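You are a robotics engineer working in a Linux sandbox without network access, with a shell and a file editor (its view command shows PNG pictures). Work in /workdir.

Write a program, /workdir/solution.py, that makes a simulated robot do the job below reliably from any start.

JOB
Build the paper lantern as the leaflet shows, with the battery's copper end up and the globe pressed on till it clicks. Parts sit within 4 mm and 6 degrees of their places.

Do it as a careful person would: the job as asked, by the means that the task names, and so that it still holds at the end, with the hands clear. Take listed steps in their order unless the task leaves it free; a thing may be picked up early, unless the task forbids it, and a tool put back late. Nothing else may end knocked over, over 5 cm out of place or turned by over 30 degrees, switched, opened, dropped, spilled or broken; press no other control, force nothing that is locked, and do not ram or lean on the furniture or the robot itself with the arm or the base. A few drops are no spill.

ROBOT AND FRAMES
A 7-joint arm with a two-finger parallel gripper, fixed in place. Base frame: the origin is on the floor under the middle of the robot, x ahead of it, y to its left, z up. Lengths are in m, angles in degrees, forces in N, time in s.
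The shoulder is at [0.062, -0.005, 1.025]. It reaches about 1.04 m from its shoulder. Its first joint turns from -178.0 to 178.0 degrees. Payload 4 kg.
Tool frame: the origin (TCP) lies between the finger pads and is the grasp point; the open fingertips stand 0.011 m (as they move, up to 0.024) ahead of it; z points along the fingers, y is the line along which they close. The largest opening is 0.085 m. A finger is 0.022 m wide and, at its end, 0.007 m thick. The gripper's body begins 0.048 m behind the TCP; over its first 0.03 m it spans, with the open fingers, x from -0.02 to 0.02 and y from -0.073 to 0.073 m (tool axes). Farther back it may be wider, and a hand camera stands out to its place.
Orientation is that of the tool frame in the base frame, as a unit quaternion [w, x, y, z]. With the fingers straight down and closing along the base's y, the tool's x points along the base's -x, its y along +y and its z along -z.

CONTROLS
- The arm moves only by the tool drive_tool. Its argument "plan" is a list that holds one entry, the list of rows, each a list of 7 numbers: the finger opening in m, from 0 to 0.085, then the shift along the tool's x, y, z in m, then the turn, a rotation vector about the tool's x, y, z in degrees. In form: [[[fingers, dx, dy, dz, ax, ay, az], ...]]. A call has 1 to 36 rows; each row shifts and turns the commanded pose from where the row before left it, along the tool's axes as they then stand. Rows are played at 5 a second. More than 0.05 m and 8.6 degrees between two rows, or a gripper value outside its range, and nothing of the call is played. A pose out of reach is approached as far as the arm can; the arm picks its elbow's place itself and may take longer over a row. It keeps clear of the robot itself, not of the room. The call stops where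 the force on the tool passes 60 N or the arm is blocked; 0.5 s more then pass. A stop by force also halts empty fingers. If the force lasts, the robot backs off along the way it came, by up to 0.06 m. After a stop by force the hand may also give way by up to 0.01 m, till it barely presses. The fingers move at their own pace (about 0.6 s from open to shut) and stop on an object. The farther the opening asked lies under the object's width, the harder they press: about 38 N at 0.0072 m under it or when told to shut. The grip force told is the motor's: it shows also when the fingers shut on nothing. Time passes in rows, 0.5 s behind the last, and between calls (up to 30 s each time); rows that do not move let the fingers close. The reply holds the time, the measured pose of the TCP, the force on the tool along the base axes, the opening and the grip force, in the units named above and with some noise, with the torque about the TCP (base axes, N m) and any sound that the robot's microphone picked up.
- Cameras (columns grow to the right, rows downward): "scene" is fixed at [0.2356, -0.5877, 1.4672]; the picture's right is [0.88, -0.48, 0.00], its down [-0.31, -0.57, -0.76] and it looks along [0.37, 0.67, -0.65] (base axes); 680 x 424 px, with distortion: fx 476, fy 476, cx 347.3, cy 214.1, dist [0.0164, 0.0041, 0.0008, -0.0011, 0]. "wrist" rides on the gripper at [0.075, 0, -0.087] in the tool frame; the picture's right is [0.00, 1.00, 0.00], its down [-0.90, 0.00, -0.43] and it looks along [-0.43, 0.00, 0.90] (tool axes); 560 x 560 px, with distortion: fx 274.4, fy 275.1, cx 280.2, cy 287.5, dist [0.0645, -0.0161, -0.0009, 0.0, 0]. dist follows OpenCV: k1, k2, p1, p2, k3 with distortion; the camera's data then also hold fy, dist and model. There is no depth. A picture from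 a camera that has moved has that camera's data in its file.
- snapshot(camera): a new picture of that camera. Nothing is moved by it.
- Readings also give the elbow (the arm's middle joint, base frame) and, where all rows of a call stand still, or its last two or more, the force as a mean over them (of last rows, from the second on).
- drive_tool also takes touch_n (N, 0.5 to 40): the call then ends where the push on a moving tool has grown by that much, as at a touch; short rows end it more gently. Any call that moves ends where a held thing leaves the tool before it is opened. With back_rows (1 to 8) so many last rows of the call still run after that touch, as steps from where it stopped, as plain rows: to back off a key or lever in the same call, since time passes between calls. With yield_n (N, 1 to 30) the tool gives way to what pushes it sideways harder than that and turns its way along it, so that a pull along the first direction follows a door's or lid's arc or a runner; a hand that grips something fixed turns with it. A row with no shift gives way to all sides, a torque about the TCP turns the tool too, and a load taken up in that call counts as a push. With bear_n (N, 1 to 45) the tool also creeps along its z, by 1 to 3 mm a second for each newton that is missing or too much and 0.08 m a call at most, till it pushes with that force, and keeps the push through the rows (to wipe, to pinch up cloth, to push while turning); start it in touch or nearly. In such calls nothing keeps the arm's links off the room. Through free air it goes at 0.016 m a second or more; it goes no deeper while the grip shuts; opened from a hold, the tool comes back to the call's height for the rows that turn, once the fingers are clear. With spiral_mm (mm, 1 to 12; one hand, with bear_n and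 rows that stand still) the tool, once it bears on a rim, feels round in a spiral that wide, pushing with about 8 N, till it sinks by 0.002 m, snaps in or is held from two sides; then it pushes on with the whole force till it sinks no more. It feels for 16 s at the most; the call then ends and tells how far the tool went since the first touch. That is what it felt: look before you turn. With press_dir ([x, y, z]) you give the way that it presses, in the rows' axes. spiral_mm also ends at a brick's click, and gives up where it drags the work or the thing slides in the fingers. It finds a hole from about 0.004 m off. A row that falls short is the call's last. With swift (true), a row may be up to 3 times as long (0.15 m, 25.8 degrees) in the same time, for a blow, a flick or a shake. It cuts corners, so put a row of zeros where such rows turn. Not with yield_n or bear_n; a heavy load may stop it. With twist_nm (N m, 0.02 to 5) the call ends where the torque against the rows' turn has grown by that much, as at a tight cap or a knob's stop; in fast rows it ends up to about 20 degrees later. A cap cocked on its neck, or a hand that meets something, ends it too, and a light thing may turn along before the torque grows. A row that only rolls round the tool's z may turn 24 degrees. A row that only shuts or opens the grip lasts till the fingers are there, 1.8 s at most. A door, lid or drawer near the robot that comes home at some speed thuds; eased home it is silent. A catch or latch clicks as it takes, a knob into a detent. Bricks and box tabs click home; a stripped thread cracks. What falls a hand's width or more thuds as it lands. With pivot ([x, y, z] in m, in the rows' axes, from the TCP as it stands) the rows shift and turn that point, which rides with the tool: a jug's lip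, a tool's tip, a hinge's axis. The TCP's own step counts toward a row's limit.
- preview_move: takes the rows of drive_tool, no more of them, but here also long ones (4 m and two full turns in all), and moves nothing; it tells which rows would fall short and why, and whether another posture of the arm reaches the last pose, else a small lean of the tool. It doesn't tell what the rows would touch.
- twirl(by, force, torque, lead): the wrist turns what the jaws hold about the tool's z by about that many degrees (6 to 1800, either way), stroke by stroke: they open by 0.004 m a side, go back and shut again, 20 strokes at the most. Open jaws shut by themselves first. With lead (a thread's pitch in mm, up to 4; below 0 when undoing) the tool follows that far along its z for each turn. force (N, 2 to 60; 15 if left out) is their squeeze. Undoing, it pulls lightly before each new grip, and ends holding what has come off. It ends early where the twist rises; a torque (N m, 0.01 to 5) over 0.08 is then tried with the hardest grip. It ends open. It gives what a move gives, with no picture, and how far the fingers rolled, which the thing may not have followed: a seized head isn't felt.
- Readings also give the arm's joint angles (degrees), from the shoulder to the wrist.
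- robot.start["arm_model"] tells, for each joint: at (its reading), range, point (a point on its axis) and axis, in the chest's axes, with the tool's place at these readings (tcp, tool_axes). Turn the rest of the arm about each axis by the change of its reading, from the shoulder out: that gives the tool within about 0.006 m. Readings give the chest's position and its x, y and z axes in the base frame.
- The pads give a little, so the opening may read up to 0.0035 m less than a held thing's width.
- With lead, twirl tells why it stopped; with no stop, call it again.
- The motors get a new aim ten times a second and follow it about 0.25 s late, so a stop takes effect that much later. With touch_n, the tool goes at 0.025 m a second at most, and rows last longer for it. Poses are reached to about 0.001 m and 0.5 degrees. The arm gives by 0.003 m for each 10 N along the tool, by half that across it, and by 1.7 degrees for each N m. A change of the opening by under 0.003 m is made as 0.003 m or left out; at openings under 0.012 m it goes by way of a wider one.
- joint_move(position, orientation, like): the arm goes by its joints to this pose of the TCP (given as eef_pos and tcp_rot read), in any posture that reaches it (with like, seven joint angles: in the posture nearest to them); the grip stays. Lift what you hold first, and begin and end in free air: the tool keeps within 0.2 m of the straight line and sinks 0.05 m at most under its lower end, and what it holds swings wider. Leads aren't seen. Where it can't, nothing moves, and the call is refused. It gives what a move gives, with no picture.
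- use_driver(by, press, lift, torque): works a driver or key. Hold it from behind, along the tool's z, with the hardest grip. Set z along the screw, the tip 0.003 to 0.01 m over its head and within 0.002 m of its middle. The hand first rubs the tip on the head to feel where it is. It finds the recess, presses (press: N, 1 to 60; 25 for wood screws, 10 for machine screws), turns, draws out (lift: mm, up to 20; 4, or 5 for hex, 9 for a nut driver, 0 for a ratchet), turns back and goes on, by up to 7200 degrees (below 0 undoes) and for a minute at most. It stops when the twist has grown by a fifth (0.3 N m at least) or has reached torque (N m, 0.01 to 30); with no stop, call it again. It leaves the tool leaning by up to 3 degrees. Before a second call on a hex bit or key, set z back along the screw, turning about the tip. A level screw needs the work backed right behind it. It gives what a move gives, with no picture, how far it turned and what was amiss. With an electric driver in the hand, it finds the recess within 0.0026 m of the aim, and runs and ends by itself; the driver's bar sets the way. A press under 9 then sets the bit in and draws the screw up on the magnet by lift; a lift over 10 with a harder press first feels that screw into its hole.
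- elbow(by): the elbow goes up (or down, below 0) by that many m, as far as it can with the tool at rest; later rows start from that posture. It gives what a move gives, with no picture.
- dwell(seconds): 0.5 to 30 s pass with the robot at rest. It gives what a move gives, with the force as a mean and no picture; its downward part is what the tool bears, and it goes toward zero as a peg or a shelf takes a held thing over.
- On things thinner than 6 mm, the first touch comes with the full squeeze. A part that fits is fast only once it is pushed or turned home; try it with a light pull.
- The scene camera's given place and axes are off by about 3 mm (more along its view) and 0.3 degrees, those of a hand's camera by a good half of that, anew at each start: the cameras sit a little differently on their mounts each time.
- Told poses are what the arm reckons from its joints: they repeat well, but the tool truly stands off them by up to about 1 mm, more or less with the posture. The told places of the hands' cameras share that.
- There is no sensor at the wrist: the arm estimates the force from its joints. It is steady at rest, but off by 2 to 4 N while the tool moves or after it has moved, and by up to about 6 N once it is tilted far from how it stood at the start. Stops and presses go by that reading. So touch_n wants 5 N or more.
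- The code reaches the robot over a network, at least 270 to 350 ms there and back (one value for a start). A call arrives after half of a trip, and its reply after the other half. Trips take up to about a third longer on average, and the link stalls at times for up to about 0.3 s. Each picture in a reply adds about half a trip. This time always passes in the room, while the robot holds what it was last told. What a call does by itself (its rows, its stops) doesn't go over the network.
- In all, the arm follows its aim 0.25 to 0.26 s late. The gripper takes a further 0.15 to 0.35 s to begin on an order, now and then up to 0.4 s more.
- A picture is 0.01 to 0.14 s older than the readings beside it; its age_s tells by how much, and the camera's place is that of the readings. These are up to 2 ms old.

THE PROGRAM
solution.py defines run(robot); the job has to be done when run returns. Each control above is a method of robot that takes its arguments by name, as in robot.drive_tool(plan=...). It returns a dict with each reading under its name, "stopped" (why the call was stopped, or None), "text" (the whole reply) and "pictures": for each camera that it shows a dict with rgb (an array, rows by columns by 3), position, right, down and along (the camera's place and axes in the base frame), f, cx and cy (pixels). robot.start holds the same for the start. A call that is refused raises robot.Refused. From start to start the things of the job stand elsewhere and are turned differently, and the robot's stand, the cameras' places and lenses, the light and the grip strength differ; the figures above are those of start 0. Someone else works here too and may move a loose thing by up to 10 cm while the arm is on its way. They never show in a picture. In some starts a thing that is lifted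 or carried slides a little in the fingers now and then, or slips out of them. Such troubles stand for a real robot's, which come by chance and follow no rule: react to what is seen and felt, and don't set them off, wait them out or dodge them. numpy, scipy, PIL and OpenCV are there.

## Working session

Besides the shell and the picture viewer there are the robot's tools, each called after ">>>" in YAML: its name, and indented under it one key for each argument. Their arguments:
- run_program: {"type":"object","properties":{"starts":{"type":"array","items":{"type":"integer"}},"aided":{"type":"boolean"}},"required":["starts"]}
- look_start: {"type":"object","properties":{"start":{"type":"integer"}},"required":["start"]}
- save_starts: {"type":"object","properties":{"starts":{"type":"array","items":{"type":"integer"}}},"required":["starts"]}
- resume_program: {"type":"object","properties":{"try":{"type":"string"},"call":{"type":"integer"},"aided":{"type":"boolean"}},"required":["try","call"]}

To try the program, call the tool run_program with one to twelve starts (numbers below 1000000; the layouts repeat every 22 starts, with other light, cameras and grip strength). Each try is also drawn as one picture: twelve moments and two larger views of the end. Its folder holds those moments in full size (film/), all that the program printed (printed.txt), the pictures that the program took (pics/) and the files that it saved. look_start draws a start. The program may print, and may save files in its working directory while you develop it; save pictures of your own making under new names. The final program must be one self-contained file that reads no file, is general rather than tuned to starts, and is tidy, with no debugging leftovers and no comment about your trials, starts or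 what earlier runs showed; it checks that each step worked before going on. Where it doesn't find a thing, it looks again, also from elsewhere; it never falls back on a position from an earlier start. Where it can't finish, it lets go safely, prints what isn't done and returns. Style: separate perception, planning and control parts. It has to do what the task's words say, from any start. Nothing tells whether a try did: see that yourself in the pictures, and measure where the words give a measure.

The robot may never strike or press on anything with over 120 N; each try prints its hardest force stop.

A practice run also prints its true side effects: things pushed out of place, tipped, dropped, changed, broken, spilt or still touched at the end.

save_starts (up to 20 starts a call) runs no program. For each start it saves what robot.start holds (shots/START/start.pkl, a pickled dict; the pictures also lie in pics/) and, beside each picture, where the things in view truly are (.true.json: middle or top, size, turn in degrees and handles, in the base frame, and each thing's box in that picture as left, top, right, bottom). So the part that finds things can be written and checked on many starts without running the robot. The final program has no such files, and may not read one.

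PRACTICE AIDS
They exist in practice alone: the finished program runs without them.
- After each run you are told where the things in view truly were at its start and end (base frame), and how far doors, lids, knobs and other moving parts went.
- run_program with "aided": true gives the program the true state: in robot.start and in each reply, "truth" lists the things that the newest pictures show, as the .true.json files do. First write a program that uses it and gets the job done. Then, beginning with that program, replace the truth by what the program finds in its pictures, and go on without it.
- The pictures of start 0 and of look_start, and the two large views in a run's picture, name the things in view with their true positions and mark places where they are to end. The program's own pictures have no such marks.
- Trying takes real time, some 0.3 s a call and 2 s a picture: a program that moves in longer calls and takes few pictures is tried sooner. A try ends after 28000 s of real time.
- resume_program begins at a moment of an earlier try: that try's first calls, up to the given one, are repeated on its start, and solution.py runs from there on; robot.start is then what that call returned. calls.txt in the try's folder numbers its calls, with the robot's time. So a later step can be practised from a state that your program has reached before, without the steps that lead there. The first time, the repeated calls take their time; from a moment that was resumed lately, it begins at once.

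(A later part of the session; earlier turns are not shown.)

```bash
cd /workdir && cat src/d_plan.py src/e_control.py
```

```text
# ======================================================================================
# Planning
# ======================================================================================

def line(start, end, step, turn):
    distance, angle = gap(start, end)
    count = max(1, int(np.ceil(max(distance / step, angle / turn))))
    return [blend(start, end, (index + 1) / count) for index in range(count)]


class Reach:
    """The arm as two links and a ball wrist, with the elbow up."""

    def __init__(self, start):
        model, chest = start["arm_model"], np.array(start["chest position"])
        shoulder, elbow, wrist = (np.array(model["point"][index]) for index in (1, 3, 5))
        self.shoulder = chest + [*model["point"][0][:2], shoulder[2]]
        self.upper, self.fore, self.hand = length(elbow - shoulder), length(wrist - elbow), length(model["tcp"] - wrist)
        self.limits = np.array(model["range"])

    def wrist(self, tool):
        return tool[:3, 3] - self.hand * tool[:3, 2] - self.shoulder

    def slack(self, tool):
        """By how much the arm could stretch farther."""
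        return self.upper + self.fore - length(self.wrist(tool))

    def joints(self, tool):
        wrist = self.wrist(tool)
        bend = np.arccos(np.clip((wrist @ wrist - self.upper ** 2 - self.fore ** 2) / (2 * self.upper * self.fore), -1, 1))
        dip = np.arctan2(np.hypot(*wrist[:2]), wrist[2]) - np.arctan2(self.fore * np.sin(bend),
                                                                     self.upper + self.fore * np.cos(bend))
        local = (spin(bearing(wrist)) @ pose(turn=(0, np.degrees(dip + bend), 0)))[:3, :3].T @ tool[:3, :3]
        twist, nod, roll = bearing(local[:, 2]), lean_of(local), bearing(local[2] * [-1, 1, 1])
        if abs(twist) > 110:
            twist, nod, roll = wrapped(twist + 180), -nod, roll + 180
        return np.array([bearing(wrist), np.degrees(dip), 0, np.degrees(bend), -twist, nod, wrapped(180 - roll)])

    def strain(self, tool):
        """How awkward a pose is for the arm: 0 in comfort, infinite out of reach."""
        slack, wrist = self.slack(tool), self.wrist(tool)
        if slack < 0.012 or np.hypot(*wrist[:2]) < 0.2 or length(wrist) < 0.27:
            return np.inf
        twist, nod, roll = np.abs(self.joints(tool)[4:])
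        if nod > 108 or nod < 12 or roll > 160 or twist > 105:
            return np.inf
        return 12 * max(0.0, 0.05 - slack) + max(0.0, roll - 110) / 100 + 4 * max(0.0, 0.28 - np.hypot(*wrist[:2]))

    def within(self, tool, slack=0.015):
        """The pose, drawn toward the robot or pushed from it as far as the arm needs."""
        wrist = self.wrist(tool)
        radius = np.hypot(*wrist[:2])
        farthest = np.sqrt(max((self.upper + self.fore - slack) ** 2 - wrist[2] ** 2, 0.04))
        return pose(wrist * [1, 1, 0] * (np.clip(radius, 0.2, farthest) / radius - 1)) @ tool


class Grasp:
    """The tool's pose in a part's frame, and the part's width there."""

    def __init__(self, hold, width):
        self.hold, self.width = hold, width
        self.opening = width + 0.014


@functools.lru_cache(None)
def hand_skin(opening):
    return np.vstack([hand_shape(opening).skin(), WRIST.skin()])


class Planner:
    """Chooses grasps, places and ways that the arm can reach and that keep clear of things."""

    def __init__(self, reach, scene):
        self.reach, self.scene = reach, scene

    @staticmethod
    def clearance(points, things, limit=0.03):
        """The least distance between the points and the things, counted up to limit."""
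        least = limit
        for thing in things:
            near = points[np.linalg.norm(points[:, :2] - thing.middle[:2], axis=1) < 1.5 * thing.shape.radius + limit]
            near = near[near[:, 2] < thing.place[2] + 0.2 + limit]
            least = thing.distance(near).min(initial=least) if len(near) else least
        return least

    def ceiling(self):
        """The height above which nothing is in the way."""
        return max(thing.skin()[:, 2].max() for thing in self.scene.things()) + 0.02

    def climb(self, tool, body, ceiling):
        """The poses from tool straight up, as far as the reach lets it be straight, till the body is over the ceiling."""
        rise = max(0.0, ceiling - carry(tool, body)[:, 2].min())
        return [self.reach.within(raised(tool, height)) for height in np.linspace(0, rise, 2 + int(rise / 0.02))[1:]]

    def route(self, start, end, body):
        """The poses from start to end: up, across and down. The wrist rolls the way that its range allows."""
        ceiling = self.ceiling()
        up, down = self.climb(start, body, ceiling), self.climb(end, body, ceiling)[::-1]
        first, last = up[-1], down[0]
        headings = [bearing(self.reach.wrist(tool)) + wrapped(bearing(tool[:, 1]) + 90 - bearing(self.reach.wrist(tool)))
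                    for tool in (first, last)]
        rest = [tool.copy() for tool in (first, last)]
        for tool, heading in zip(rest, headings):
            tool[:3, :3] = spin(-heading)[:3, :3] @ tool[:3, :3]
        distance, angle = gap(*rest)
        count, across = 1 + int(max(distance / 0.035, (angle + abs(headings[1] - headings[0])) / 7)), []
        for share in np.linspace(0, 1, count + 1)[1:-1]:
            tool = blend(*rest, share)
            tool[:3, :3] = spin(np.interp(share, (0, 1), headings))[:3, :3] @ tool[:3, :3]
            across.append(self.reach.within(raised(tool, max(0.0, ceiling - carry(tool, body)[:, 2].min()))))
        return up + across + down + [end]

    def viewpoint(self, place, turn=0.0, height=0.26):
        """A pose from which the camera sees a place, from about that height above the table."""
        heading = bearing(place - self.reach.shoulder) + turn
        tool = pointing((*place[:2], self.scene.table.height + height - 0.09), heading, 10)
        return self.reach.within(pose(tool[:3, 0] * [-0.05, -0.05, 0]) @ tool, 0.04)

    def grasps(self, part):
        """All the grasps of a part that come from above, as (cost, grasp), the cheapest first."""
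        found = []
        for frame, width, cost in part.shape.grips:
            if abs((part.pose @ frame)[2, 1]) > 0.15:
                continue
            for tilt, back in itertools.product(range(-180, 180, 5), (0.0, 0.003, 0.006)):
                hold = frame @ pose(turn=(0, tilt, 0)) @ pose((0, 0, 0.011 - fingertip(width) - back))
                tool = part.pose @ hold
                if tool[2, 2] < -0.3:
                    found.append((cost + 60 * back + self.awkwardness(tool), Grasp(hold, width)))
        return sorted((entry for entry in found if entry[0] < np.inf), key=lambda entry: entry[0])

    def awkwardness(self, tool):
        tilt = 180 - lean_of(tool)
        return self.reach.strain(tool) + tilt / 40 + (tilt / 60) ** 2

    def crowding(self, tool, opening, load, others, ceiling):
        """The cost of coming near other things on the way down to a pose, infinite if there is no way."""
        hand = hand_skin(round(opening, 3))
        if carry(tool, hand)[:, 2].min() < self.scene.table.height + 0.002:
            return np.inf
        cost, lantern = 0.0, [thing for thing in others if thing is self.scene.lantern]
        others = [thing for thing in others if thing not in lantern]
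        for step in [tool] + self.climb(tool, np.vstack([hand, load]), ceiling):
            aside = length(step[:2, 3] - tool[:2, 3])
            room = self.clearance(carry(step, hand), others)
            if aside > 0.0005:
                room = min(room, self.clearance(carry(step, load), others + lantern) + 0.002)
            if room < 0.003 or self.clearance(carry(step, hand), lantern) < 0.001:
                return np.inf
            cost = max(cost, 70 * (0.015 - room) + 10 * aside)
        return cost

    def best_seat(self, part, grasp, seats, ceiling, budget=np.inf):
        """The cheapest of these (cost, pose) seats for a part held by this grasp, as (cost, pose)."""
        load, best = carry(inverse(grasp.hold), part.shape.skin()), (budget, None)
        options = [(cost + self.awkwardness(seat @ grasp.hold), seat) for cost, seat in seats]
        for cost, seat in sorted(options, key=lambda entry: entry[0])[:40]:
            if cost >= best[0]:
                break
            cost += self.crowding(seat @ grasp.hold, grasp.opening, load, self.scene.things(part), ceiling)
            best = (cost, seat) if cost < best[0] else best
        return best

    def transfer(self, part, seats):
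        """The best grasp for bringing a part to one of these (cost, pose) seats, or None."""
        ceiling, best, best_cost = self.ceiling(), None, np.inf
        for cost, grasp in self.grasps(part):
            if cost >= best_cost:
                break
            if part.shape.distance(carry(grasp.hold, hand_skin(round(grasp.opening, 3)))).min() < 0.001:
                continue
            load = carry(inverse(grasp.hold), part.shape.skin())
            cost += self.crowding(part.pose @ grasp.hold, grasp.opening, load, self.scene.things(part), ceiling)
            if cost < best_cost:
                more, seat = self.best_seat(part, grasp, seats, ceiling, best_cost - cost)
                if seat is not None:
                    best, best_cost = grasp, cost + more
        return best

    def free_spots(self, part, room, keep_free=(), count=14):
        """Places on the table with this much room round them, as (cost, place), well apart from each other."""
        table = self.scene.table
        places = table.places(0.01)
        spans = np.linalg.norm((places - self.reach.shoulder)[:, :2], axis=1)
        free = np.min([thing.distance(places + UP * 0.012) for thing in (*self.scene.things(part), *keep_free)], 0)
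        costs = 20 * np.maximum(0, room + 0.04 - free) + 2 * np.abs(spans - 0.53) + 0.5 * np.abs(places[:, 1])
        costs[(free < room) | (table.margin(places) < room) | (spans > 0.68) | (np.abs(places[:, 1]) > 0.4)] = np.inf
        spots = []
        while len(spots) < count and costs.min() < np.inf:
            spots.append((costs.min(), places[costs.argmin()]))
            costs[np.linalg.norm(places - spots[-1][1], axis=1) < 0.045] = np.inf
        return spots

    def building_place(self, *ignored):
        """Where to slide the lantern so that the arm reaches over all its seats."""
        lantern, others = self.scene.lantern, self.scene.things(self.scene.lantern, *ignored)
        outline = np.array([(x, y, 12) for x in steps(78, 6) for y in steps(78, 6) if max(abs(x), abs(y)) > 77]) * MM
        room_now, options = self.clearance(carry(lantern.pose, outline), others), []
        for shift, turn in itertools.product(grid(steps(0.25, 0.01), steps(0.12, 0.01)), steps(24, 12)):
            span = length((lantern.place + shift - self.reach.shoulder)[:2])
            if 0.42 < span:
                options.append((30 * max(0.0, span - 0.565) + length(shift) + abs(turn) / 600, shift, turn))
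        best, best_cost = lantern.pose, np.inf
        for cost, shift, turn in sorted(options, key=lambda entry: entry[0]):
            if cost >= best_cost:
                break
            target = pose(shift) @ lantern.pose @ spin(turn)
            points = carry(target, outline)
            cost += 12 * (0.03 - self.clearance(points, others))
            if cost < best_cost and self.scene.table.margin(points).min() > 0.01 and all(
                    self.clearance(carry(step, outline), others) > min(0.008, room_now - 0.001)
                    for step in line(lantern.pose, target, 0.01, 5)[::-1]):
                best, best_cost = target, cost
        return best


# ======================================================================================
# Control
# ======================================================================================

class Arm:
    """Moves the tool and keeps track of the pose that it was last told to take (aim)."""

    def __init__(self, robot):
        self.robot = robot
        self._note(robot.start)
        self.aim, self.width = self.pose.copy(), min(0.085, self.opening)
        self.camera = Camera(robot.start["pictures"]["wrist"], self.pose)

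    def _note(self, reply):
        w, x, y, z = reply["tcp_rot"]
        self.pose = pose(reply["eef_pos"], np.degrees(Rotation.from_quat([x, y, z, w]).as_rotvec()))
        self.opening, self.force = reply["opening"], np.array(reply["force"])
        self.joints, self.text, self.stopped = np.array(reply["joint angles"]), reply["text"], reply["stopped"]

    def follow(self, path, rest=0, **options):
        """Plays these poses, one a row, and then rests for so many rows. False if it ended early."""
        path = [step for a, b in zip([self.aim, *path], path) for step in line(a, b, 0.045, 8)] + [path[-1]] * rest
        for first in range(0, len(path), 36):
            part = [self.aim] + path[first:first + 36]
            rows = [[self.width, *map(float, twist_of(inverse(a) @ b))] for a, b in zip(part, part[1:])]
            self._note(self.robot.drive_tool(plan=[rows], **options))
            if self.stopped or "out of reach" in self.text:
                passed = [blend(a, b, share) for a, b in zip(part, part[1:]) for share in np.linspace(0, 1, 9)]
                self.aim = min(passed, key=lambda other: np.dot(gap(other, self.pose), (1, 0.002)))
                return False
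            self.aim = part[-1]
        return True

    def move(self, target, step=0.03, turn=6.0, rest=0, **options):
        """Goes straight to a pose, by at most step and turn a row."""
        return self.follow(line(self.aim, target, step, turn), rest, **options)

    def jump(self, target, like):
        """Goes to a pose by the joints, into the posture like."""
        x, y, z, w = map(float, Rotation.from_matrix(target[:3, :3]).as_quat())
        self._note(self.robot.joint_move(position=target[:3, 3].tolist(), orientation=[w, x, y, z], like=like.tolist()))
        self.aim = self.pose.copy() if self.stopped else target
        return not self.stopped

    def grip(self, width):
        self.width = float(width)
        self.follow([self.aim])

    def look(self):
        picture = self.robot.snapshot(camera="wrist")["pictures"]["wrist"]
        return View(picture, self.camera, self.pose, self.opening)
```

```bash
cd /workdir && cat src/f_job.py dev/x_log.py dev/build.sh dev/replay.py dev/off.py
```

```text
# ======================================================================================
# The job
# ======================================================================================

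OVERVIEW = [((0.43, 0.33, 1.12), 20, 10), ((0.56, 0.26, 1.08), 35, 22), ((0.58, 0.04, 1.08), 0, 22),
            ((0.54, -0.18, 1.08), -30, 20), ((0.38, -0.18, 1.12), -10, 8), ((0.38, 0.05, 1.12), 0, 5)]
ROUGH_TABLE = 0.74
HOPS = [(0, 0)] + [(radius * np.cos(angle), radius * np.sin(angle))
                   for radius in (0.9 * MM, 1.8 * MM) for angle in np.radians([0, 180, 90, 270, 45, 225, 135, 315])]


class Job:
    """Builds the lantern step by step, looking before and after each."""

    def __init__(self, robot):
        self.arm, self.reach = Arm(robot), Reach(robot.start)
        self.scene = self.planner = None
        self.held = self.grasp = None       # the part in the fingers, placed in the tool frame, and how it was taken

    # ---- looking ----

    def survey(self):
        """Finds the table and the base, calibrates the camera on the base, and finds all the other things."""
        arm, views = self.arm, []
        for place, heading, tilt in OVERVIEW:
            tool = pointing(place, heading, tilt)
            if not views:
                arm.jump(tool, self.reach.joints(tool))
            arm.move(tool, 0.04, 7, rest=3)
            views.append(arm.look())
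        table = Table(views, ROUGH_TABLE)
        score, base = search(BASE, BASE.rests, views, table)[0]
        if score < SURE:
            raise Trouble("the base is not to be seen")
        self.scene = Scene(table, base)
        self.planner = Planner(self.reach, self.scene)
        for turn, tilt, height in ((-135, -10, 0.95), (-45, 25, 0.96), (45, 10, 0.98), (135, -10, 1.0)):
            tool = pointing((*base.place[:2], height), bearing(base.place - self.reach.shoulder) + turn, tilt)
            if turn == -135:
                arm.move(pointing((0.5, 0, 1.05), -80), 0.04, 8)
            arm.move(self.reach.within(tool, 0.03), 0.04, 8, rest=4)
            views.append(arm.look())
        base.pose = calibrate(arm.camera, base, views).pose
        self.scene.table = Table(views, base.place[2])
        self.scene.fixed += find_bottles(views, self.scene.table)
        for shape in (FRAME, LID, PANEL_RACK, POST_RACK, HOLDER, GLOBE, BATTERY):
            if not self.scene.seek(shape, views):
                raise Trouble(f"the {shape.name} is not to be seen")

    def look_at(self, place, turns=(0,), height=0.3):
        views = []
        for turn in turns:
            self.travel(self.planner.viewpoint(place, turn, height))
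            views.append(self.arm.look())
        return views

    def in_hand(self):
        return [self.held.at(self.arm.pose @ self.held.pose)] if self.held else []

    def check_grip(self):
        if self.arm.opening < self.grasp.width - 0.0045:
            name, self.held = self.held.shape.name, None
            raise Trouble(f"the {name} is not in the fingers")

    def watch_grip(self):
        """Looks, and notes how the held part now lies in the fingers."""
        self.check_grip()
        view = self.arm.look()
        fit, score = fit_held(self.held, view)
        if score > SURE:
            self.held = fit
        return view

    # ---- moving ----

    def travel(self, target):
        body = hand_skin(round(max(self.arm.opening, self.arm.width), 3))
        if self.held:
            body = np.vstack([body, self.held.skin()])
        if not self.arm.follow(self.planner.route(self.arm.aim, target, body), rest=3):
            raise Trouble("the arm did not get to where it was going")

    def take(self, part, grasp):
        """Closes the fingers on a loose part, looking on the way down and before they shut."""
        arm = self.arm
        arm.grip(grasp.opening)
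        self.travel(self.reach.within(raised(part.pose @ grasp.hold, 0.04)))
        for height in (0.0, None):
            if not self.scene.confirm(part, [arm.look()]):
                raise Trouble(f"the {part.shape.name} is no longer where it was")
            tool = part.pose @ grasp.hold
            if height is not None:
                arm.move(self.reach.within(raised(tool, 0.036)), rest=1)
                if not arm.move(tool, 0.005, rest=2, touch_n=9):
                    raise Trouble(f"the fingers met something on the way to the {part.shape.name}")
        arm.grip(0.0)
        self.held, self.grasp = Thing(part.shape, inverse(arm.pose) @ part.pose), grasp
        self.scene.loose.remove(part)
        self.check_grip()
        arm.move(self.reach.within(raised(arm.aim, 0.03)), 0.008, rest=2)
        self.watch_grip()

    def release(self):
        self.arm.grip(self.grasp.opening)
        self.held = None
        self.arm.move(self.reach.within(raised(self.arm.aim, 0.04)), 0.01, rest=2)

    def choose_seat(self, seats):
        self.grasp.hold = inverse(self.held.pose)
        seat = self.planner.best_seat(self.held, self.grasp, seats, self.planner.ceiling())[1]
        if seat is None:
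            raise Trouble(f"the {self.held.shape.name} cannot be put in place as it is held")
        return seat

    def set_down(self, seats):
        """Puts the held part on the table at one of these (cost, pose) seats."""
        seat = self.choose_seat(seats)
        self.travel(raised(seat @ inverse(self.held.pose), 0.02))
        self.watch_grip()
        tool = seat @ inverse(self.held.pose)
        self.arm.move(raised(tool, 0.005), 0.005)
        self.arm.move(raised(tool, -0.004), 0.001, touch_n=5)
        part = self.held.at(seat)
        self.release()
        self.scene.loose.append(part)
        if not self.scene.confirm(part, [self.arm.look()]):
            raise Trouble(f"the {part.shape.name} did not stay where it was put")

    def stand_up(self, part, keep_free=()):
        seats = [(cost, twin) for cost, place in self.planner.free_spots(part, 0.045, keep_free)
                 for twin in part.shape.twins(pose(place))]
        grasp = self.planner.transfer(part, seats)
        if grasp is None:
            raise Trouble(f"there is no way to stand the {part.shape.name} up")
        self.take(part, grasp)
        self.set_down(seats)

    def draw_near(self):
        """Slides the base, by the holder in its socket, to where the arm reaches over it."""
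        arm, scene = self.arm, self.scene
        target = self.planner.building_place()
        if gap(target, scene.lantern.pose)[0] < 0.005:
            return
        holder = Thing(HOLDER, scene.lantern.pose @ scene.built(HOLDER)[0].pose)
        grasp = self.planner.transfer(holder, [(0, target @ scene.built(HOLDER)[0].pose)])
        if grasp is None:
            raise Trouble("the base is out of reach")
        hold = scene.built(HOLDER)[0].pose @ grasp.hold
        arm.grip(grasp.opening)
        self.travel(self.reach.within(raised(scene.lantern.pose @ hold, 0.05)))
        if not scene.confirm_lantern([arm.look()]):
            raise Trouble("the base is no longer where it was")
        arm.move(raised(scene.lantern.pose @ hold, 0.046), rest=1)
        arm.move(scene.lantern.pose @ hold, 0.005, rest=2, touch_n=9)
        arm.grip(0.0)
        arm.move(target @ hold, 0.005, 2, rest=2, touch_n=20)
        scene.lantern.pose = pose((arm.pose @ inverse(hold))[:3, 3] * [1, 1, 0] + UP * scene.table.height,
                                  (0, 0, bearing((arm.pose @ inverse(hold))[:, 0])))
        self.grasp = grasp
        self.release()
        scene.confirm_lantern([arm.look()])

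    # ---- building ----

    def open_seats(self, joint):
        """The seats of this kind of part that are still empty, in the base frame, with all their equal turns."""
        taken = [member.place for member in self.scene.built(joint.shape)]
        return [(0.0, twin) for seat in joint.seats if all(length(seat[:3, 3] - place) > 0.01 for place in taken)
                for twin in joint.shape.twins(self.scene.lantern.pose @ seat)]

    def line_up(self, joint, seat):
        """Holds the part just over its seat; returns the tool's pose with the part seated."""
        arm = self.arm
        for _ in range(3):
            view = self.watch_grip()
            if not self.scene.confirm_lantern([view], self.in_hand()):
                raise Trouble("the lantern is no longer where it was")
            tool = self.scene.guide_pose(joint.guide, [view], self.in_hand()) @ seat @ inverse(self.held.pose)
            distance, angle = gap(arm.aim, raised(tool, joint.depth + 0.004))
            arm.move(raised(tool, joint.depth + 0.004), 0.004, 2, rest=3)
            if distance < 0.002 and angle < 1:
                break
        return tool

    def insert(self, joint):
        arm = self.arm
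        seat = inverse(self.scene.lantern.pose) @ self.choose_seat(self.open_seats(joint))
        self.travel(self.reach.within(raised(self.scene.lantern.pose @ seat @ inverse(self.held.pose), joint.depth + 0.018)))
        for hop in HOPS:
            tool = self.line_up(joint, seat)
            tool = pose(self.scene.lantern.pose[:3, :2] @ hop) @ tool
            arm.move(raised(tool, joint.depth + 0.003), rest=1)
            if arm.move(raised(tool, max(joint.depth - 0.006, 0)), 0.001, rest=2, touch_n=6):
                if joint.depth > 0.012:
                    arm.move(raised(tool, 0.004), 0.004, touch_n=10)
                arm.move(raised(tool, -0.004), 0.001, touch_n=7)
            if arm.pose[2, 3] - tool[2, 3] < 0.0025:
                return seat
            arm.move(raised(tool, joint.depth + 0.004), 0.005, rest=3)
        raise Trouble(f"the {joint.shape.name} does not go in")

    def mount(self, joint):
        scene = self.scene
        part = min(scene.waiting(joint.shape), key=lambda thing: length(thing.place - self.reach.shoulder))
        if joint.shape is POST:
            scene.confirm(part, self.look_at(part.place, (-50, 50), 0.3), any_way_round=True)
        grasp = self.planner.transfer(part, self.open_seats(joint))
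        if grasp is None:
            raise Trouble(f"there is no way to bring the {part.shape.name} to its seat")
        self.take(part, grasp)
        seat = self.insert(joint)
        self.release()
        scene.build_in(joint.shape, seat)

    def build(self):
        self.survey()
        for joint in LEAFLET:
            if joint.shape is GLOBE:
                globe, lantern = self.scene.waiting(GLOBE)[0], self.scene.lantern
                self.stand_up(globe, [lantern.at(step) for step in line(lantern.pose, self.planner.building_place(globe), 0.02, 10)])
                self.draw_near()
            for _ in joint.seats:
                self.mount(joint)


def run(robot):
    job = Job(robot)
    try:
        job.build()
    except (Trouble, robot.Refused) as trouble:
        print("Not done:", trouble)


# ---- development only ----
import pickle, time, traceback, sys
np.set_printoptions(precision=2, suppress=True, linewidth=200)
_LOG = open('dbg.txt', 'w', buffering=1); _calls = []; _state = dict(t=0, pic=0, truth=None)
def dbg(*a): print(f"[{len(_calls)} t{_state['t']:.0f} p{_state['pic']}]", *a, file=_LOG)
def tw(m): return twist_of(m) * [1e3, 1e3, 1e3, 1, 1, 1]
class Recorder:
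    def __init__(self, robot): self.robot, self.start, self.Refused = robot, robot.start, robot.Refused
    def __getattr__(self, name):
        def call(**kw):
            try: r = getattr(self.robot, name)(**kw)
            except self.Refused as e:
                _calls.append((name, kw, str(e))); dbg('REFUSED', name, e); raise
            _calls.append((name, kw, r)); _state['t'] = r.get('t', _state['t'])
            if name == 'snapshot': _state['pic'] += 1; _state['truth'] = r.get('truth')
            else:
                odd = [l for l in r['text'].split('\n') if any(w in l.lower() for w in ('sound', 'click', 'thud', 'left the', 'reach', 'heard'))]
                if r['stopped'] or odd: dbg('   stop:', (r['stopped'] or '').replace('the force on the tool changed by as much as was asked','touch')[11:60], 'z', r['eef_pos'][2], *[o[:150] for o in odd])
            return r
        return call
def _wrap(owner, name, show):
    old = getattr(owner, name) if owner else globals()[name]
    def new(*a, **k):
        t0 = time.time(); r = old(*a, **k); s = show(r, *a, **k)
        if s is not None: dbg(name, s, f'({time.time()-t0:.0f}s)' if time.time() - t0 > 3 else '')
        return r
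    setattr(owner, name, new) if owner else globals().__setitem__(name, new)
def _tool(T): return f"{T[:3,3].round(3).tolist()} head {bearing(T[:,1])+90:.0f} tilt {180-lean_of(T):.0f}"
_wrap(None, 'search', lambda r, sh, *a, **k: f"{sh.name} {[round(float(x[0]),2) for x in r]} {r[0][1].place.round(4).tolist()} lean {lean_of(r[0][1].pose):.0f}")
_wrap(None, 'calibrate', lambda r, c, t, v: f"{tw(c.error)} z {r.place[2]:.4f} {edge_match(r,v)}")
_wrap(None, 'find_bottles', lambda r, *a: [b.place[:2].round(3).tolist() for b in r])
def _ov(tag, v, things, others=(), size=450, pad=16):
    uv = np.vstack([v.outline(t, others)[1] for t in things])
    if not len(uv): return
    c = (uv.min(0) + uv.max(0)) / 2; h = (uv.max(0) - uv.min(0)).max() / 2 + pad
    k = size / (2 * h); M = np.array([[k, 0, -k * (c[0] - h)], [0, k, -k * (c[1] - h)]])
    im = cv2.warpAffine(v.image.astype(np.uint8)[..., ::-1].copy(), M, (size, size), flags=cv2.INTER_CUBIC)
    for p in uv @ M[:, :2].T + M[:, 2]: cv2.circle(im, tuple((p * 16).astype(int).tolist()), 14, (0, 255, 0), -1, cv2.LINE_AA, 4)
    cv2.imwrite(f"ov_{_state['pic']:03d}_{tag.replace(' ','')}.jpg", im)
def _m(m): return ' '.join(f'{x:.1f}' for x in tw(m))
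def _fit(tag, r, p, v, others=(), world=None):
    _ov(tag + p.shape.name, v[-1], [world or r[0]], others)
    d = gap(p.pose, r[0].pose); _state.setdefault('scores', {}).setdefault(tag + p.shape.name, []).append(round(float(r[1]), 2))
    if d[0] > 0.0012 or d[1] > 1.2 or r[1] < 0.5: return f"{p.shape.name} {r[1]:.2f} moved {_m(inverse(p.pose)@r[0].pose)}"
_wrap(None, 'fit_held', lambda r, h, v, *a: _fit('held', r, h, [v], (), r[0].at(v.tool @ r[0].pose)))
_wrap(None, 'fit_standing', lambda r, p, v, o, *a, **k: _fit('', r, p, v, o) if len(v) < 5 else None)
_wrap(None, 'settle', lambda r, p, v, o=(), *a, **k: _fit('', r, p, v, o) if sys._getframe(2).f_code.co_name != 'search' else None)
_wrap(Scene, 'guide_pose', lambda r, s, *a: _m(inverse(s.lantern.pose)@r) if gap(s.lantern.pose, r)[0] > 0.0007 else None)
_wrap(Planner, 'transfer', lambda r, s, p, *a, **k: f"{p.shape.name} " + (_tool(p.pose @ r.hold) if r else 'NONE'))
_wrap(Planner, 'building_place', lambda r, s, *a: f"{s.scene.lantern.place.round(3).tolist()} by {tw(inverse(s.scene.lantern.pose)@r)} span {length((r[:3,3]-s.reach.shoulder)[:2]):.3f}")
_wrap(Job, 'choose_seat', lambda r, s, *a: _tool(r @ s.grasp.hold))
_wrap(Job, 'insert', lambda r, s, j: f"{j.shape.name} DONE at {tw(inverse(s.scene.lantern.pose@r)@s.arm.pose@s.held.pose)} F {s.arm.force}")
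_wrap(Arm, 'grip', lambda r, s, w: f"{s.opening*1e3:.1f}" if w == 0 else None)
_oldinit = Trouble.__init__
Trouble.__init__ = lambda self, *a: (dbg('TROUBLE', *a), _oldinit(self, *a))[1]
_run = run
def run(robot):
    t0 = time.time()
    try: _run(Recorder(robot))
    except Exception: dbg(traceback.format_exc()); print(traceback.format_exc()[-400:])
    finally:
        dbg('end', round(time.time() - t0), {k: min(v) for k, v in _state.get('scores', {}).items()})
        if type(robot).__name__ != 'Replay':
            for c in _calls:
                if c[0] == 'snapshot':
                    for p in c[2]['pictures'].values(): p['rgb'] = cv2.imencode('.png', p['rgb'])[1]
            pickle.dump(dict(start=robot.start, calls=_calls), open('log.pkl', 'wb'))
#!/bin/bash
# usage: build.sh [extra files appended for development]
cd /workdir; cat src/[a-z]_*.py "$@" > solution.py; python3 -m py_compile solution.py
"""replay.py RUNDIR : runs the current build against the recorded replies, till the calls differ in kind."""
import pickle,sys,os,glob
class Stop(BaseException): pass
class Replay:
    replay=1
    class Refused(Exception): pass
    def __init__(s,d,limit=1e9): s.start=d['start']; s.calls=d['calls']; s.i=0; s.limit=limit
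    def __getattr__(s,name):
        def call(**kw):
            if s.i>=min(len(s.calls),s.limit) or s.calls[s.i][0]!=name: raise Stop(s.i)
            r=s.calls[s.i][2]; s.i+=1
            if isinstance(r,str): raise s.Refused(r)
            if name=='snapshot':
                import cv2
                r=dict(r,pictures={k:dict(p,rgb=cv2.imdecode(p['rgb'],1)) for k,p in r['pictures'].items()})
            return r
        return call
if __name__=='__main__':
    d=pickle.load(open(sys.argv[1]+'/log.pkl','rb')); os.makedirs('/tmp/rp',exist_ok=True); os.chdir('/tmp/rp')
    exec(compile(open('/workdir/solution.py').read(),'/workdir/solution.py','exec'),globals())
    try: run(Replay(d))
    except Stop as e: print('diverged at',e)
import pickle,sys,time,numpy as np,cv2,subprocess,glob,importlib.util
sys.path.insert(0,'/workdir/dev')
from mont import mont
src=''.join(open(f).read() for f in sorted(glob.glob('/workdir/src/[a-z]_*.py')))
open('/tmp/sol_off.py','w').write(src)
exec(compile(src,'/tmp/sol_off.py','exec'),globals())
np.set_printoptions(precision=3,suppress=True,linewidth=170)
NAMES={'lantern base':BASE,'lamp holder':HOLDER,'battery':BATTERY,'top frame':FRAME,'lantern lid':LID,'grooved post':POST,'paper panel':PANEL,'lamp globe':GLOBE}
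def true_things(truth):
    out=[]
    for t in truth:
        if t['name'] in NAMES and t['name']!='lamp globe':
            out.append(Thing(NAMES[t['name']],pose([*t['centre'][:2],t['foot_top_z'][0]],(0,0,t['yaw']))))
    return out
def load(s,run='007'):
    d=pickle.load(open(f'/workdir/runs/{run}_start{s}/log.pkl','rb'))
    cam=Camera(d['log'][0]['pic'],d['log'][0]['pose'])
    views=[View(l['pic'],cam,l['pose'],l['opening']) for l in d['log']]
    truth={}
    for tr in [l['truth'] for l in d['log']]+[d['start']['truth']]:
        for t in tr or []:
            truth.setdefault((t['name'],tuple(np.round(t['centre'],2))),t)
    return cam,views,list(truth.values()),d
def overlay(v,things,size=400,pad=14,others=(),whole=False,dots=True):
    px=[v.outline(t,others)[1] for t in things]; uv=np.vstack(px)
    if len(uv)==0: return np.zeros((size,size,3),np.uint8)
    c=(uv.min(0)+uv.max(0))/2; h=(uv.max(0)-uv.min(0)).max()/2+pad
    if whole: c=np.array([280,280]);h=280
    k=size/(2*h); M=np.array([[k,0,-k*(c[0]-h)],[0,k,-k*(c[1]-h)]])
    im=cv2.warpAffine(np.clip(v.image,0,255).astype(np.uint8)[...,::-1].copy(),M,(size,size),flags=cv2.INTER_CUBIC)
    if dots:
        for p in uv@M[:,:2].T+M[:,2]: cv2.circle(im,tuple((p*16).astype(int).tolist()),15,(0,255,0),-1,cv2.LINE_AA,4)
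    return im
```

```bash
cd /workdir && ls start0/pics runs/010_start22 | head -60; cut -c1-200 runs/010_start22/dbg.txt | head -80; sed -n 95,125p runs/010_start22/calls.txt | cut -c1-200
```

```text
runs/010_start22:
calls.txt
dbg.txt
film
film.png
log.pkl
pics
printed.txt
solution.py

start0/pics:
000_scene.json
000_scene.png
000_wrist.json
000_wrist.png
[13 t24 p6] search base [0.74] [0.6756, 0.0373, 0.7407] lean 0 
[22 t46 p10] calibrate [-1.04 -0.62  0.86  0.   -0.   -0.03] z 0.7389 [0.79] 
[22 t46 p10] find_bottles [[0.617, -0.43], [0.533, -0.409], [0.525, -0.489], [0.53, -0.37]] 
[22 t46 p10] search top frame [0.76] [0.7015, -0.2395, 0.7394] lean 0 
[22 t46 p10] search lid [0.77] [0.5389, -0.1733, 0.7394] lean 0 
[22 t46 p10] search stand with panels [0.53] [0.6349, 0.261, 0.7388] lean 0 (3s)
[22 t46 p10] fit_standing panel 0.79 moved [-0.12  0.04  0.39 -2.82  0.1  -0.12] 
[22 t46 p10] fit_standing panel 0.78 moved [ 0.25 -0.07  0.31 -2.91 -0.06 -0.26] 
[22 t46 p10] fit_standing panel 0.76 moved [ 0.14 -0.03  0.03  2.69 -0.1  -0.29] 
[22 t46 p10] fit_standing panel 0.72 moved [ 0.03 -0.19 -0.13 -2.97 -0.12 -0.26] 
[22 t46 p10] search stand with posts [0.66] [0.5171, 0.2263, 0.7393] lean 0 
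[22 t46 p10] fit_standing post 0.71 moved [ 0.22 -0.29 -0.28 -0.29  0.1  90.15] 
[22 t46 p10] fit_standing post 0.66 moved [-0.02  0.06 -0.3  -0.02 -0.05  0.06] 
[22 t46 p10] fit_standing post 0.64 moved [ 0.09  0.08 -0.57 -0.1  -0.04 90.47] 
[22 t46 p10] fit_standing post 0.62 moved [-0.22 -0.17 -0.49 -0.13 -0.01  0.06] 
[22 t46 p10] search holder [0.69] [0.7487, 0.2169, 0.7395] lean 0 
[22 t46 p10] search globe [0.71, 0.33, 0.24, 0.13] [0.5265, 0.033, 0.7678] lean 100 (5s)
[22 t46 p10] search battery [0.71] [0.635, -0.1183, 0.7393] lean 0 
[22 t46 p10] transfer holder [0.748, 0.217, 0.786] head 0 tilt 5 
[25 t76 p11] settle holder 0.82 moved [-0.16  0.03 -0.39 -0.    0.    0.35] 
[28 t80 p12] settle holder 0.80 moved [-0.13 -0.27 -0.27  0.    0.    0.47] 
[29 t82 p12] grip 37.2 
[31 t84 p13] fit_held holder 0.81 moved [-0.07  0.57  0.18  0.03 -0.2  -0.16] 
[31 t84 p13] choose_seat [0.676, 0.039, 0.791] head 8 tilt 5 
[33 t91 p14] fit_held holder 0.78 moved [ 0.06  0.05 -0.07 -0.07  0.08  0.02] 
[33 t91 p14] settle base 0.81 moved [-0.32 -0.01  0.15  0.   -0.    0.01] 
[33 t91 p14] guide_pose [0. 0. 0. 0.] 
[35 t94 p15] fit_held holder 0.79 moved [-0.01 -0.02  0.02  0.02  0.05 -0.04] 
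[35 t94 p15] settle base 0.83 moved [-0.12 -0.09 -0.16  0.   -0.    0.01] 
[35 t94 p15] guide_pose [0. 0. 0. 0.] 
[36 t96 p15] line_up seat z 0.7913 aim-pose [-0.73  0.31  0.3  -0.25 -0.08  0.07] (4s)
[40 t105 p15]    stop: stopped in row 9: the force on the tool changed by as much as was aske F [-0.9 -1.9  0. ] z 0.7931 []
[40 t105 p15] insert holder DONE at [-0.86 -0.4   1.84 -0.13  0.07 -0.09] F [-0.9 -1.9  0. ] (11s)
[42 t108 p15] transfer battery [0.635, -0.118, 0.8] head -0 tilt 0 
[45 t115 p16] settle battery 0.81 moved [-0.27  0.06 -0.06 -0.    0.    0.  ] 
[48 t120 p17] settle battery 0.75 moved [-0.37  0.08 -0.04 -0.    0.   -0.  ] 
[49 t122 p17] grip 25.2 
[51 t124 p18] fit_held battery 0.67 moved [ 0.66  0.49  0.17 -0.17 -0.97  0.02] 
[51 t124 p18] choose_seat [0.675, 0.039, 0.824] head -6 tilt 1 
[53 t130 p19] fit_held battery 0.71 moved [ 0.16  0.04 -0.06 -0.01 -0.22  0.  ] 
[53 t130 p19] settle base 0.73 moved [-0.5  -0.04  0.15  0.   -0.    0.24] 
[53 t130 p19] guide_pose [-0.6  -0.04  0.05 -0.  ] 
[55 t133 p20] fit_held battery 0.72 moved [ 0.06 -0.   -0.06  0.02 -0.05  0.  ] 
[55 t133 p20] settle base 0.74 moved [ 0.28  0.11  0.02  0.   -0.   -0.1 ] 
[55 t133 p20] guide_pose [-0.74  0.    0.06  0.  ] 
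[56 t135 p20] line_up seat z 0.8241 aim-pose [-1.14  1.3   0.16 -0.02 -0.56  0.11] (5s)
[58 t139 p20]    stop: stopped in row 8: the force on the tool changed by as much as was aske F [ 0.1 -0.7  0. ] z 0.8589 []
[60 t141 p21] fit_held battery 0.69 moved [ 0.89 -0.02  0.12 -0.02 -2.58  0.  ] 
[60 t141 p21] settle base 0.73 moved [ 0.14  0.2  -0.08  0.   -0.   -0.  ] 
[60 t141 p21] guide_pose [-0.92  0.12  0.08 -0.  ] 
[62 t143 p22] fit_held battery 0.72 moved [ 0.34  0.02 -0.1  -0.   -0.72  0.  ] 
[62 t143 p22] settle base 0.74 moved [-0.23 -0.11 -0.11  0.   -0.   -0.02] 
[62 t143 p22] guide_pose [-0.86  0.09  0.07 -0.  ] 
[63 t146 p22] line_up seat z 0.8238 aim-pose [-1.03  0.04  0.05  0.04 -0.3  -0.03] (4s)
[67 t155 p22]    stop: stopped in row 9: the force on the tool changed by as much as was aske F [-0.2 -0.6  0.5] z 0.826 []
[67 t155 p22] insert battery DONE at [-1.09 -0.14  2.22 -0.08  0.3   0.03] F [-0.2 -0.6  0.5] (18s)
[69 t158 p22] building_place [0.676, 0.039, 0.739] by [-60.83  -0.26   0.    -0.    -0.    -0.  ] span 0.557 
[69 t158 p22] transfer globe [0.49, 0.062, 0.768] head 142 tilt 45 (4s)
[73 t174 p23] settle globe 0.68 moved [-0.35  0.74  0.54  0.02 -0.    0.  ] 
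[76 t178 p24] settle globe 0.59 moved [ 0.12  0.28  0.56  0.14 -0.    0.03] 
[77 t181 p24] grip 44.4 
[79 t183 p25] fit_held globe 0.52 moved [-1.01 -0.15 -1.15  0.01  2.21  0.05] 
[79 t183 p25] choose_seat [0.642, -0.109, 0.786] head -0 tilt 53 
[82 t196 p26] fit_held globe 0.49 moved [ 10.55  -0.12   9.5    0.01 -16.72   0.13] 
[84 t201 p26]    stop: stopped in row 8: the force on the tool changed by as much as was aske F [-1.2 -0.7 -0.6] z 0.7882 []
[87 t205 p27] settle globe 0.69 moved [ 1.36  1.07  0.18  0.   -0.    0.  ] 
[87 t205 p27] building_place [0.676, 0.039, 0.739] by [-60.83  -0.26   0.    -0.    -0.    -0.  ] span 0.557 
[87 t205 p27] transfer holder [0.676, 0.039, 0.791] head 9 tilt 0 
[90 t214 p28] settle base 0.66 moved [ 0.68 -0.28  0.15 -0.   -0.   -0.22] 
[93 t221 p28] grip 37.2 
[97 t228 p29] settle base 0.69 moved [ 1.86  0.31  0.16  0.   -0.   -0.05] 
[97 t228 p29] transfer globe [0.651, -0.109, 0.79] head 0 tilt 0 
[100 t236 p30] settle globe 0.68 moved [ 0.71 -0.04  0.08 -0.    0.    0.  ] 
[103 t240 p31] settle globe 0.73 moved [ 0.09 -0.11  0.17 -0.    0.    0.  ] 
[104 t243 p31] grip 44.8 
[106 t245 p32] fit_held globe 0.77 moved [ 0.03  0.47 -0.43 -0.1  -0.15  0.05] 
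[106 t245 p32] choose_seat [0.617, 0.028, 0.843] head 55 tilt 0 
[108 t252 p33] fit_held globe 0.75 moved [ 0.18  0.08 -0.42  0.03  0.01  0.01] 
[108 t252 p33] settle base 0.78 moved [ 0.23  0.2  -0.17 -0.   -0.   -0.11] 
[108 t252 p33] guide_pose [-1.   -0.94  0.07 -0.  ] 
95 225.9 s drive_tool
96 228.1 s drive_tool
97 228.4 s snapshot
98 231.1 s drive_tool
99 235.9 s drive_tool
100 236.2 s snapshot
101 237.7 s drive_tool
102 240.5 s drive_tool
103 240.8 s snapshot
104 243.2 s drive_tool
105 245.2 s drive_tool
106 245.6 s snapshot
107 251.8 s drive_tool
108 252.1 s snapshot
109 254.8 s drive_tool
110 255.1 s snapshot
111 257.2 s drive_tool
112 258.5 s drive_tool
113 261.2 s drive_tool
114 262.9 s drive_tool
115 263.2 s snapshot
116 265.3 s drive_tool
117 266.6 s drive_tool
118 268.5 s drive_tool
119 270.1 s drive_tool
120 270.4 s snapshot
121 272.5 s drive_tool
122 272.8 s snapshot
123 275.0 s drive_tool
124 276.2 s drive_tool
125 278.6 s drive_tool
```

View /workdir/start0/pics/000_scene.png

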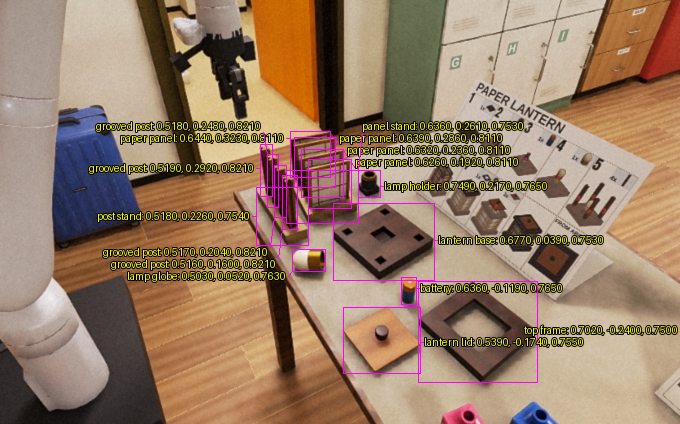

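```bash
cd /workdir && ls -t pics | head -40; cat dev/t10.py; python3 dev/t10.py runs/010_start22 70 | cut -c1-160
```

```text
exec(open('/workdir/dev/off.py').read())
d=pickle.load(open(sys.argv[1]+'/log.pkl','rb'))
def P(r):
    w,x,y,z=r['tcp_rot']; return pose(r['eef_pos'],np.degrees(Rotation.from_quat([x,y,z,w]).as_rotvec()))
aim=None
for i,(n,kw,r) in enumerate(d['calls'][:int(sys.argv[2])]):
    if n=='joint_move': aim=P(dict(eef_pos=kw['position'],tcp_rot=kw['orientation']))
    elif n=='drive_tool':
        rows=kw['plan'][0]; seq=[aim]
        for row in rows: seq.append(seq[-1]@pose(row[1:4],row[4:]))
        aim=seq[-1]
        if r['stopped']:
            print(r['text'][:700]); aim=min([blend(a,b,s) for a,b in zip(seq,seq[1:]) for s in np.linspace(0,1,9)],key=lambda o:np.dot(gap(o,P(r)),(1,.002)))
    else: continue
    rest=next((k for k,row in enumerate(kw['plan'][0][::-1]) if np.abs(row[1:]).max()>1e-6),99) if n=='drive_tool' else 0
    if rest>=2: print(i+1,rest,np.round((P(r)[:3,3]-aim[:3,3])*1e3,1),np.round(turn_of(P(r)@inverse(aim)),2),np.round(aim[:3,3],3),np.round(r['joint angles'][2:4]))
2 99 [0.2 0.2 0.1] [ 0.11 -0.12  0.12] [0.43 0.33 1.12] [-3. 72.]
4 3 [-0.2 -0.1  0. ] [-0.02  0.01 -0.16] [0.56 0.26 1.08] [-2. 81.]
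6 3 [-0.4 -0.1 -0.2] [ 0.02  0.1  -0.11] [0.58 0.04 1.08] [10. 89.]
8 3 [-0.3  0.1 -0.1] [-0.03 -0.03  0.09] [ 0.54 -0.18  1.08] [21. 88.]
10 3 [-0.1 -0.4 -0.3] [ 0.25  0.04 -0.1 ] [ 0.38 -0.18  1.12] [22. 92.]
12 3 [-0.5  0.4  0.6] [ 0.12 -0.04 -0.22] [0.38 0.05 1.12] [-1. 95.]
15 4 [-0.4  0.1 -0.6] [0.11 0.1  0.03] [0.676 0.037 0.95 ] [20. 65.]
17 4 [-0.2 -0.1 -0.3] [ 0.19  0.22 -0.1 ] [0.676 0.037 0.96 ] [13. 78.]
19 4 [-0.2 -0.3 -0.6] [ 0.06  0.22 -0.01] [0.676 0.037 0.98 ] [-23.  60.]
21 4 [-0.3 -0.5 -0.9] [0.04 0.17 0.13] [0.676 0.037 1.   ] [-36.  57.]
23 99 [-0.3 -0.5 -0.8] [0.05 0.17 0.03] [0.676 0.037 1.   ] [-36.  57.]
24 3 [-0.9 -0.4 -0.9] [-0.12  0.07 -0.21] [0.748 0.217 0.826] [-15.  34.]
27 2 [-0.5 -1.  -0.7] [-0.15  0.07  0.01] [0.747 0.217 0.786] [-15.  36.]
29 99 [-0.4 -0.9 -0.6] [-0.15  0.07  0.01] [0.747 0.217 0.786] [-15.  36.]
30 2 [-0.5 -1.  -0.1] [-0.15  0.07  0.01] [0.747 0.217 0.816] [-15.  34.]
32 3 [-0.6 -0.1  0.1] [-0.22  0.18 -0.1 ] [0.676 0.039 0.829] [-18.  71.]
34 3 [-0.7 -0.5 -0.5] [-0.27  0.09 -0.13] [0.675 0.039 0.815] [-17.  72.]
36 3 [-0.7 -0.4 -0.4] [-0.25  0.04 -0.09] [0.675 0.039 0.815] [-17.  72.]
38 2 [-1.  -0.2 -0.6] [-0.13 -0.07 -0.09] [0.675 0.039 0.805] [-17.  72.]
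t: 104.6
eef_pos: [0.6743, 0.0386, 0.7931]
tcp_rot: [-0.001, 0.996, 0.073, 0.043]
force: [-0.9, -1.9, 0.0]
moment: [0.39, -0.24, -0.08]
opening: 0.0372
grasp_force: 31.6
joint angles: [-5.0, 53.6, -16.6, 72.6, 17.1, 51.2, -6.5]
elbow: [0.3959, -0.0352, 1.276]
joints allow a turn about the tool's z of: [210.0, -210.0]
chest position: [-0.0, -0.0001, 1.0247]
chest axes: [[1.0, 0.0, 0.0], [0.0, 1.0, 0.0], [0.0, 0.0, 1.0]]
stopped in row 9: the force on the tool changed by as much as was asked; the commanded pose now lies on the row's line, as far along as the tool got
41 99 [-0.7 -0.4 -0.1] [-0.25  0.04 -0.09] [0.675 0.039 0.793] [-17.  73.]
42 2 [-0.5 -0.5  0. ] [-0.14  0.05 -0.09] [0.675 0.039 0.833] [-17.  71.]
43 99 [-0.6 -0.5 -0.1] [-0.14  0.05 -0.09] [0.675 0.039 0.833] [-17.  71.]
44 3 [-1.2 -0.5 -0. ] [0.11 0.   0.35] [ 0.635 -0.118  0.84 ] [-16.  71.]
47 2 [-1.1 -0.9 -0.2] [ 0.11 -0.    0.35] [ 0.635 -0.118  0.8  ] [-15.  73.]
49 99 [-1.  -0.7  0.1] [ 0.11 -0.   -0.34] [ 0.635 -0.118  0.8  ] [-15.  73.]
50 2 [-1.3 -0.2  0.3] [ 0.11 -0.   -0.23] [ 0.635 -0.118  0.83 ] [-15.  72.]
52 3 [-1.1 -0.5 -0.2] [0.01 0.3  0.04] [0.675 0.039 0.875] [-14.  62.]
54 3 [-1.2 -1.  -0.1] [ 0.02  0.51 -0.21] [0.674 0.039 0.861] [-14.  63.]
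56 3 [-1.3 -1.2 -0.2] [ 0.05  0.56 -0.11] [0.674 0.039 0.861] [-14.  63.]
t: 139.0
eef_pos: [0.6729, 0.0384, 0.8589]
tcp_rot: [-0.002, 0.998, -0.054, 0.01]
force: [0.1, -0.7, 0.0]
moment: [0.28, -0.08, -0.06]
opening: 0.0252
grasp_force: 31.7
joint angles: [-3.1, 50.8, -14.2, 63.9, 12.0, 65.5, -17.0]
elbow: [0.3841, -0.0229, 1.2919]
joints allow a turn about the tool's z of: [190.0, -220.0]
chest position: [-0.0, -0.0001, 1.0247]
chest axes: [[1.0, 0.0, 0.0], [0.0, 1.0, 0.0], [0.0, 0.0, 1.0]]
stopped in row 8: the force on the tool changed by as much as was asked; the commanded pose now lies on the row's line, as far along as the tool got
58 2 [-0.9 -0.7  0. ] [ 0.02  0.1  -0.12] [0.674 0.039 0.859] [-14.  64.]
59 3 [-1.  -0.7 -0.5] [ 0.02  0.1  -0.12] [0.674 0.039 0.861] [-14.  64.]
61 3 [-1.3 -0.1 -0.1] [0.14 0.26 0.01] [0.673 0.039 0.861] [-14.  68.]
63 3 [-1.   0.1 -0.1] [0.07 0.3  0.03] [0.672 0.039 0.861] [-14.  69.]
65 2 [-1.4 -0.5 -0.8] [-0.05  0.3   0.03] [0.673 0.039 0.851] [-14.  70.]
t: 154.6
eef_pos: [0.6724, 0.0394, 0.826]
tcp_rot: [0.0, 0.998, -0.053, 0.037]
force: [-0.2, -0.6, 0.5]
moment: [0.18, -0.1, 0.04]
opening: 0.0252
grasp_force: 31.4
joint angles: [-2.7, 50.8, -13.2, 70.7, 13.1, 55.7, -18.5]
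elbow: [0.3849, -0.021, 1.2921]
joints allow a turn about the tool's z of: [200.0, -220.0]
chest position: [-0.0, -0.0001, 1.0247]
chest axes: [[1.0, 0.0, 0.0], [0.0, 1.0, 0.0], [0.0, 0.0, 1.0]]
stopped in row 9: the force on the tool changed by as much as was asked; the commanded pose now lies on the row's line, as far along as the tool got
68 99 [-1.8 -0.5 -0.2] [0.06 0.18 0.03] [0.673 0.039 0.826] [-13.  71.]
69 2 [-1.6  0.  -0.1] [0.06 0.18 0.03] [0.673 0.039 0.866] [-14.  69.]
70 99 [-1.7  0.  -0.3] [0.06 0.18 0.03] [0.673 0.039 0.866] [-14.  69.]
```

```bash
cd /workdir && grep -n "p3[3-5]\]" runs/010_start22/dbg.txt | cut -c1-180; cat > solution.py <<'EOF'
import numpy as np
def short(r): 
    print(r['t'], r['eef_pos'], r['force'], r['opening'], '|', ' / '.join(l for l in r['text'].split('\n')[12:]), [l for l in r['text'].split('\n') if 'ound' in l])
def run(robot):
    short(robot.start)
    r=robot.drive_tool(plan=[[[0,0,0,0.001,0,0,0]]*10], touch_n=6); short(r)
    for k in range(8):
        r=robot.drive_tool(plan=[[[0,0,0,0.001,0,0,0]]*2+[[0]*7]*2]); short(r)
        if r['force'][2]>30: break
    robot.snapshot(camera='wrist'); robot.snapshot(camera='scene')
    r=robot.drive_tool(plan=[[[0.06,0,0,0,0,0,0]]]); short(r)
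    r=robot.drive_tool(plan=[[[0.06,0,0,-0.02,0,0,0]]*3]); short(r)
    robot.snapshot(camera='wrist'); robot.snapshot(camera='scene')
EOF
```

```text
78:[108 t252 p33] fit_held globe 0.75 moved [ 0.18  0.08 -0.42  0.03  0.01  0.01] 
79:[108 t252 p33] settle base 0.78 moved [ 0.23  0.2  -0.17 -0.   -0.   -0.11] 
80:[108 t252 p33] guide_pose [-1.   -0.94  0.07 -0.  ] 
81:[110 t255 p34] fit_held globe 0.75 moved [ 0.11  0.04 -0.34  0.04  0.07  0.  ] 
82:[110 t255 p34] settle base 0.75 moved [-0.13 -0.15  0.05  0.   -0.    0.  ] 
83:[110 t255 p34] guide_pose [ 0.38  0.41 -0.04  0.  ] 
84:[111 t257 p34] line_up seat z 0.8419 aim-pose [-1.19 -1.25 -4.01  0.18 -0.13 -0.08] (4s)
85:[113 t261 p34]    stop: stopped in row 10: the force on the tool changed by as much as was ask F [-0.4 -1.1  0.6] z 0.8526 []
86:[115 t263 p35] fit_held globe 0.75 moved [ 0.14  0.02 -0.18  0.02 -0.2   0.  ] 
87:[115 t263 p35] settle base 0.78 moved [ 0.13 -0.15  0.03  0.   -0.    0.01] 
88:[115 t263 p35] guide_pose [-0.36 -0.52  0.03 -0.  ] 
89:[116 t265 p35] line_up seat z 0.8418 aim-pose [-1.17 -0.85 -0.69  0.21 -0.33 -0.07] 
90:[118 t268 p35]    stop: stopped in row 5: the force on the tool changed by as much as was aske F [-0.7 -0.9  0. ] z 0.8523 []
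```

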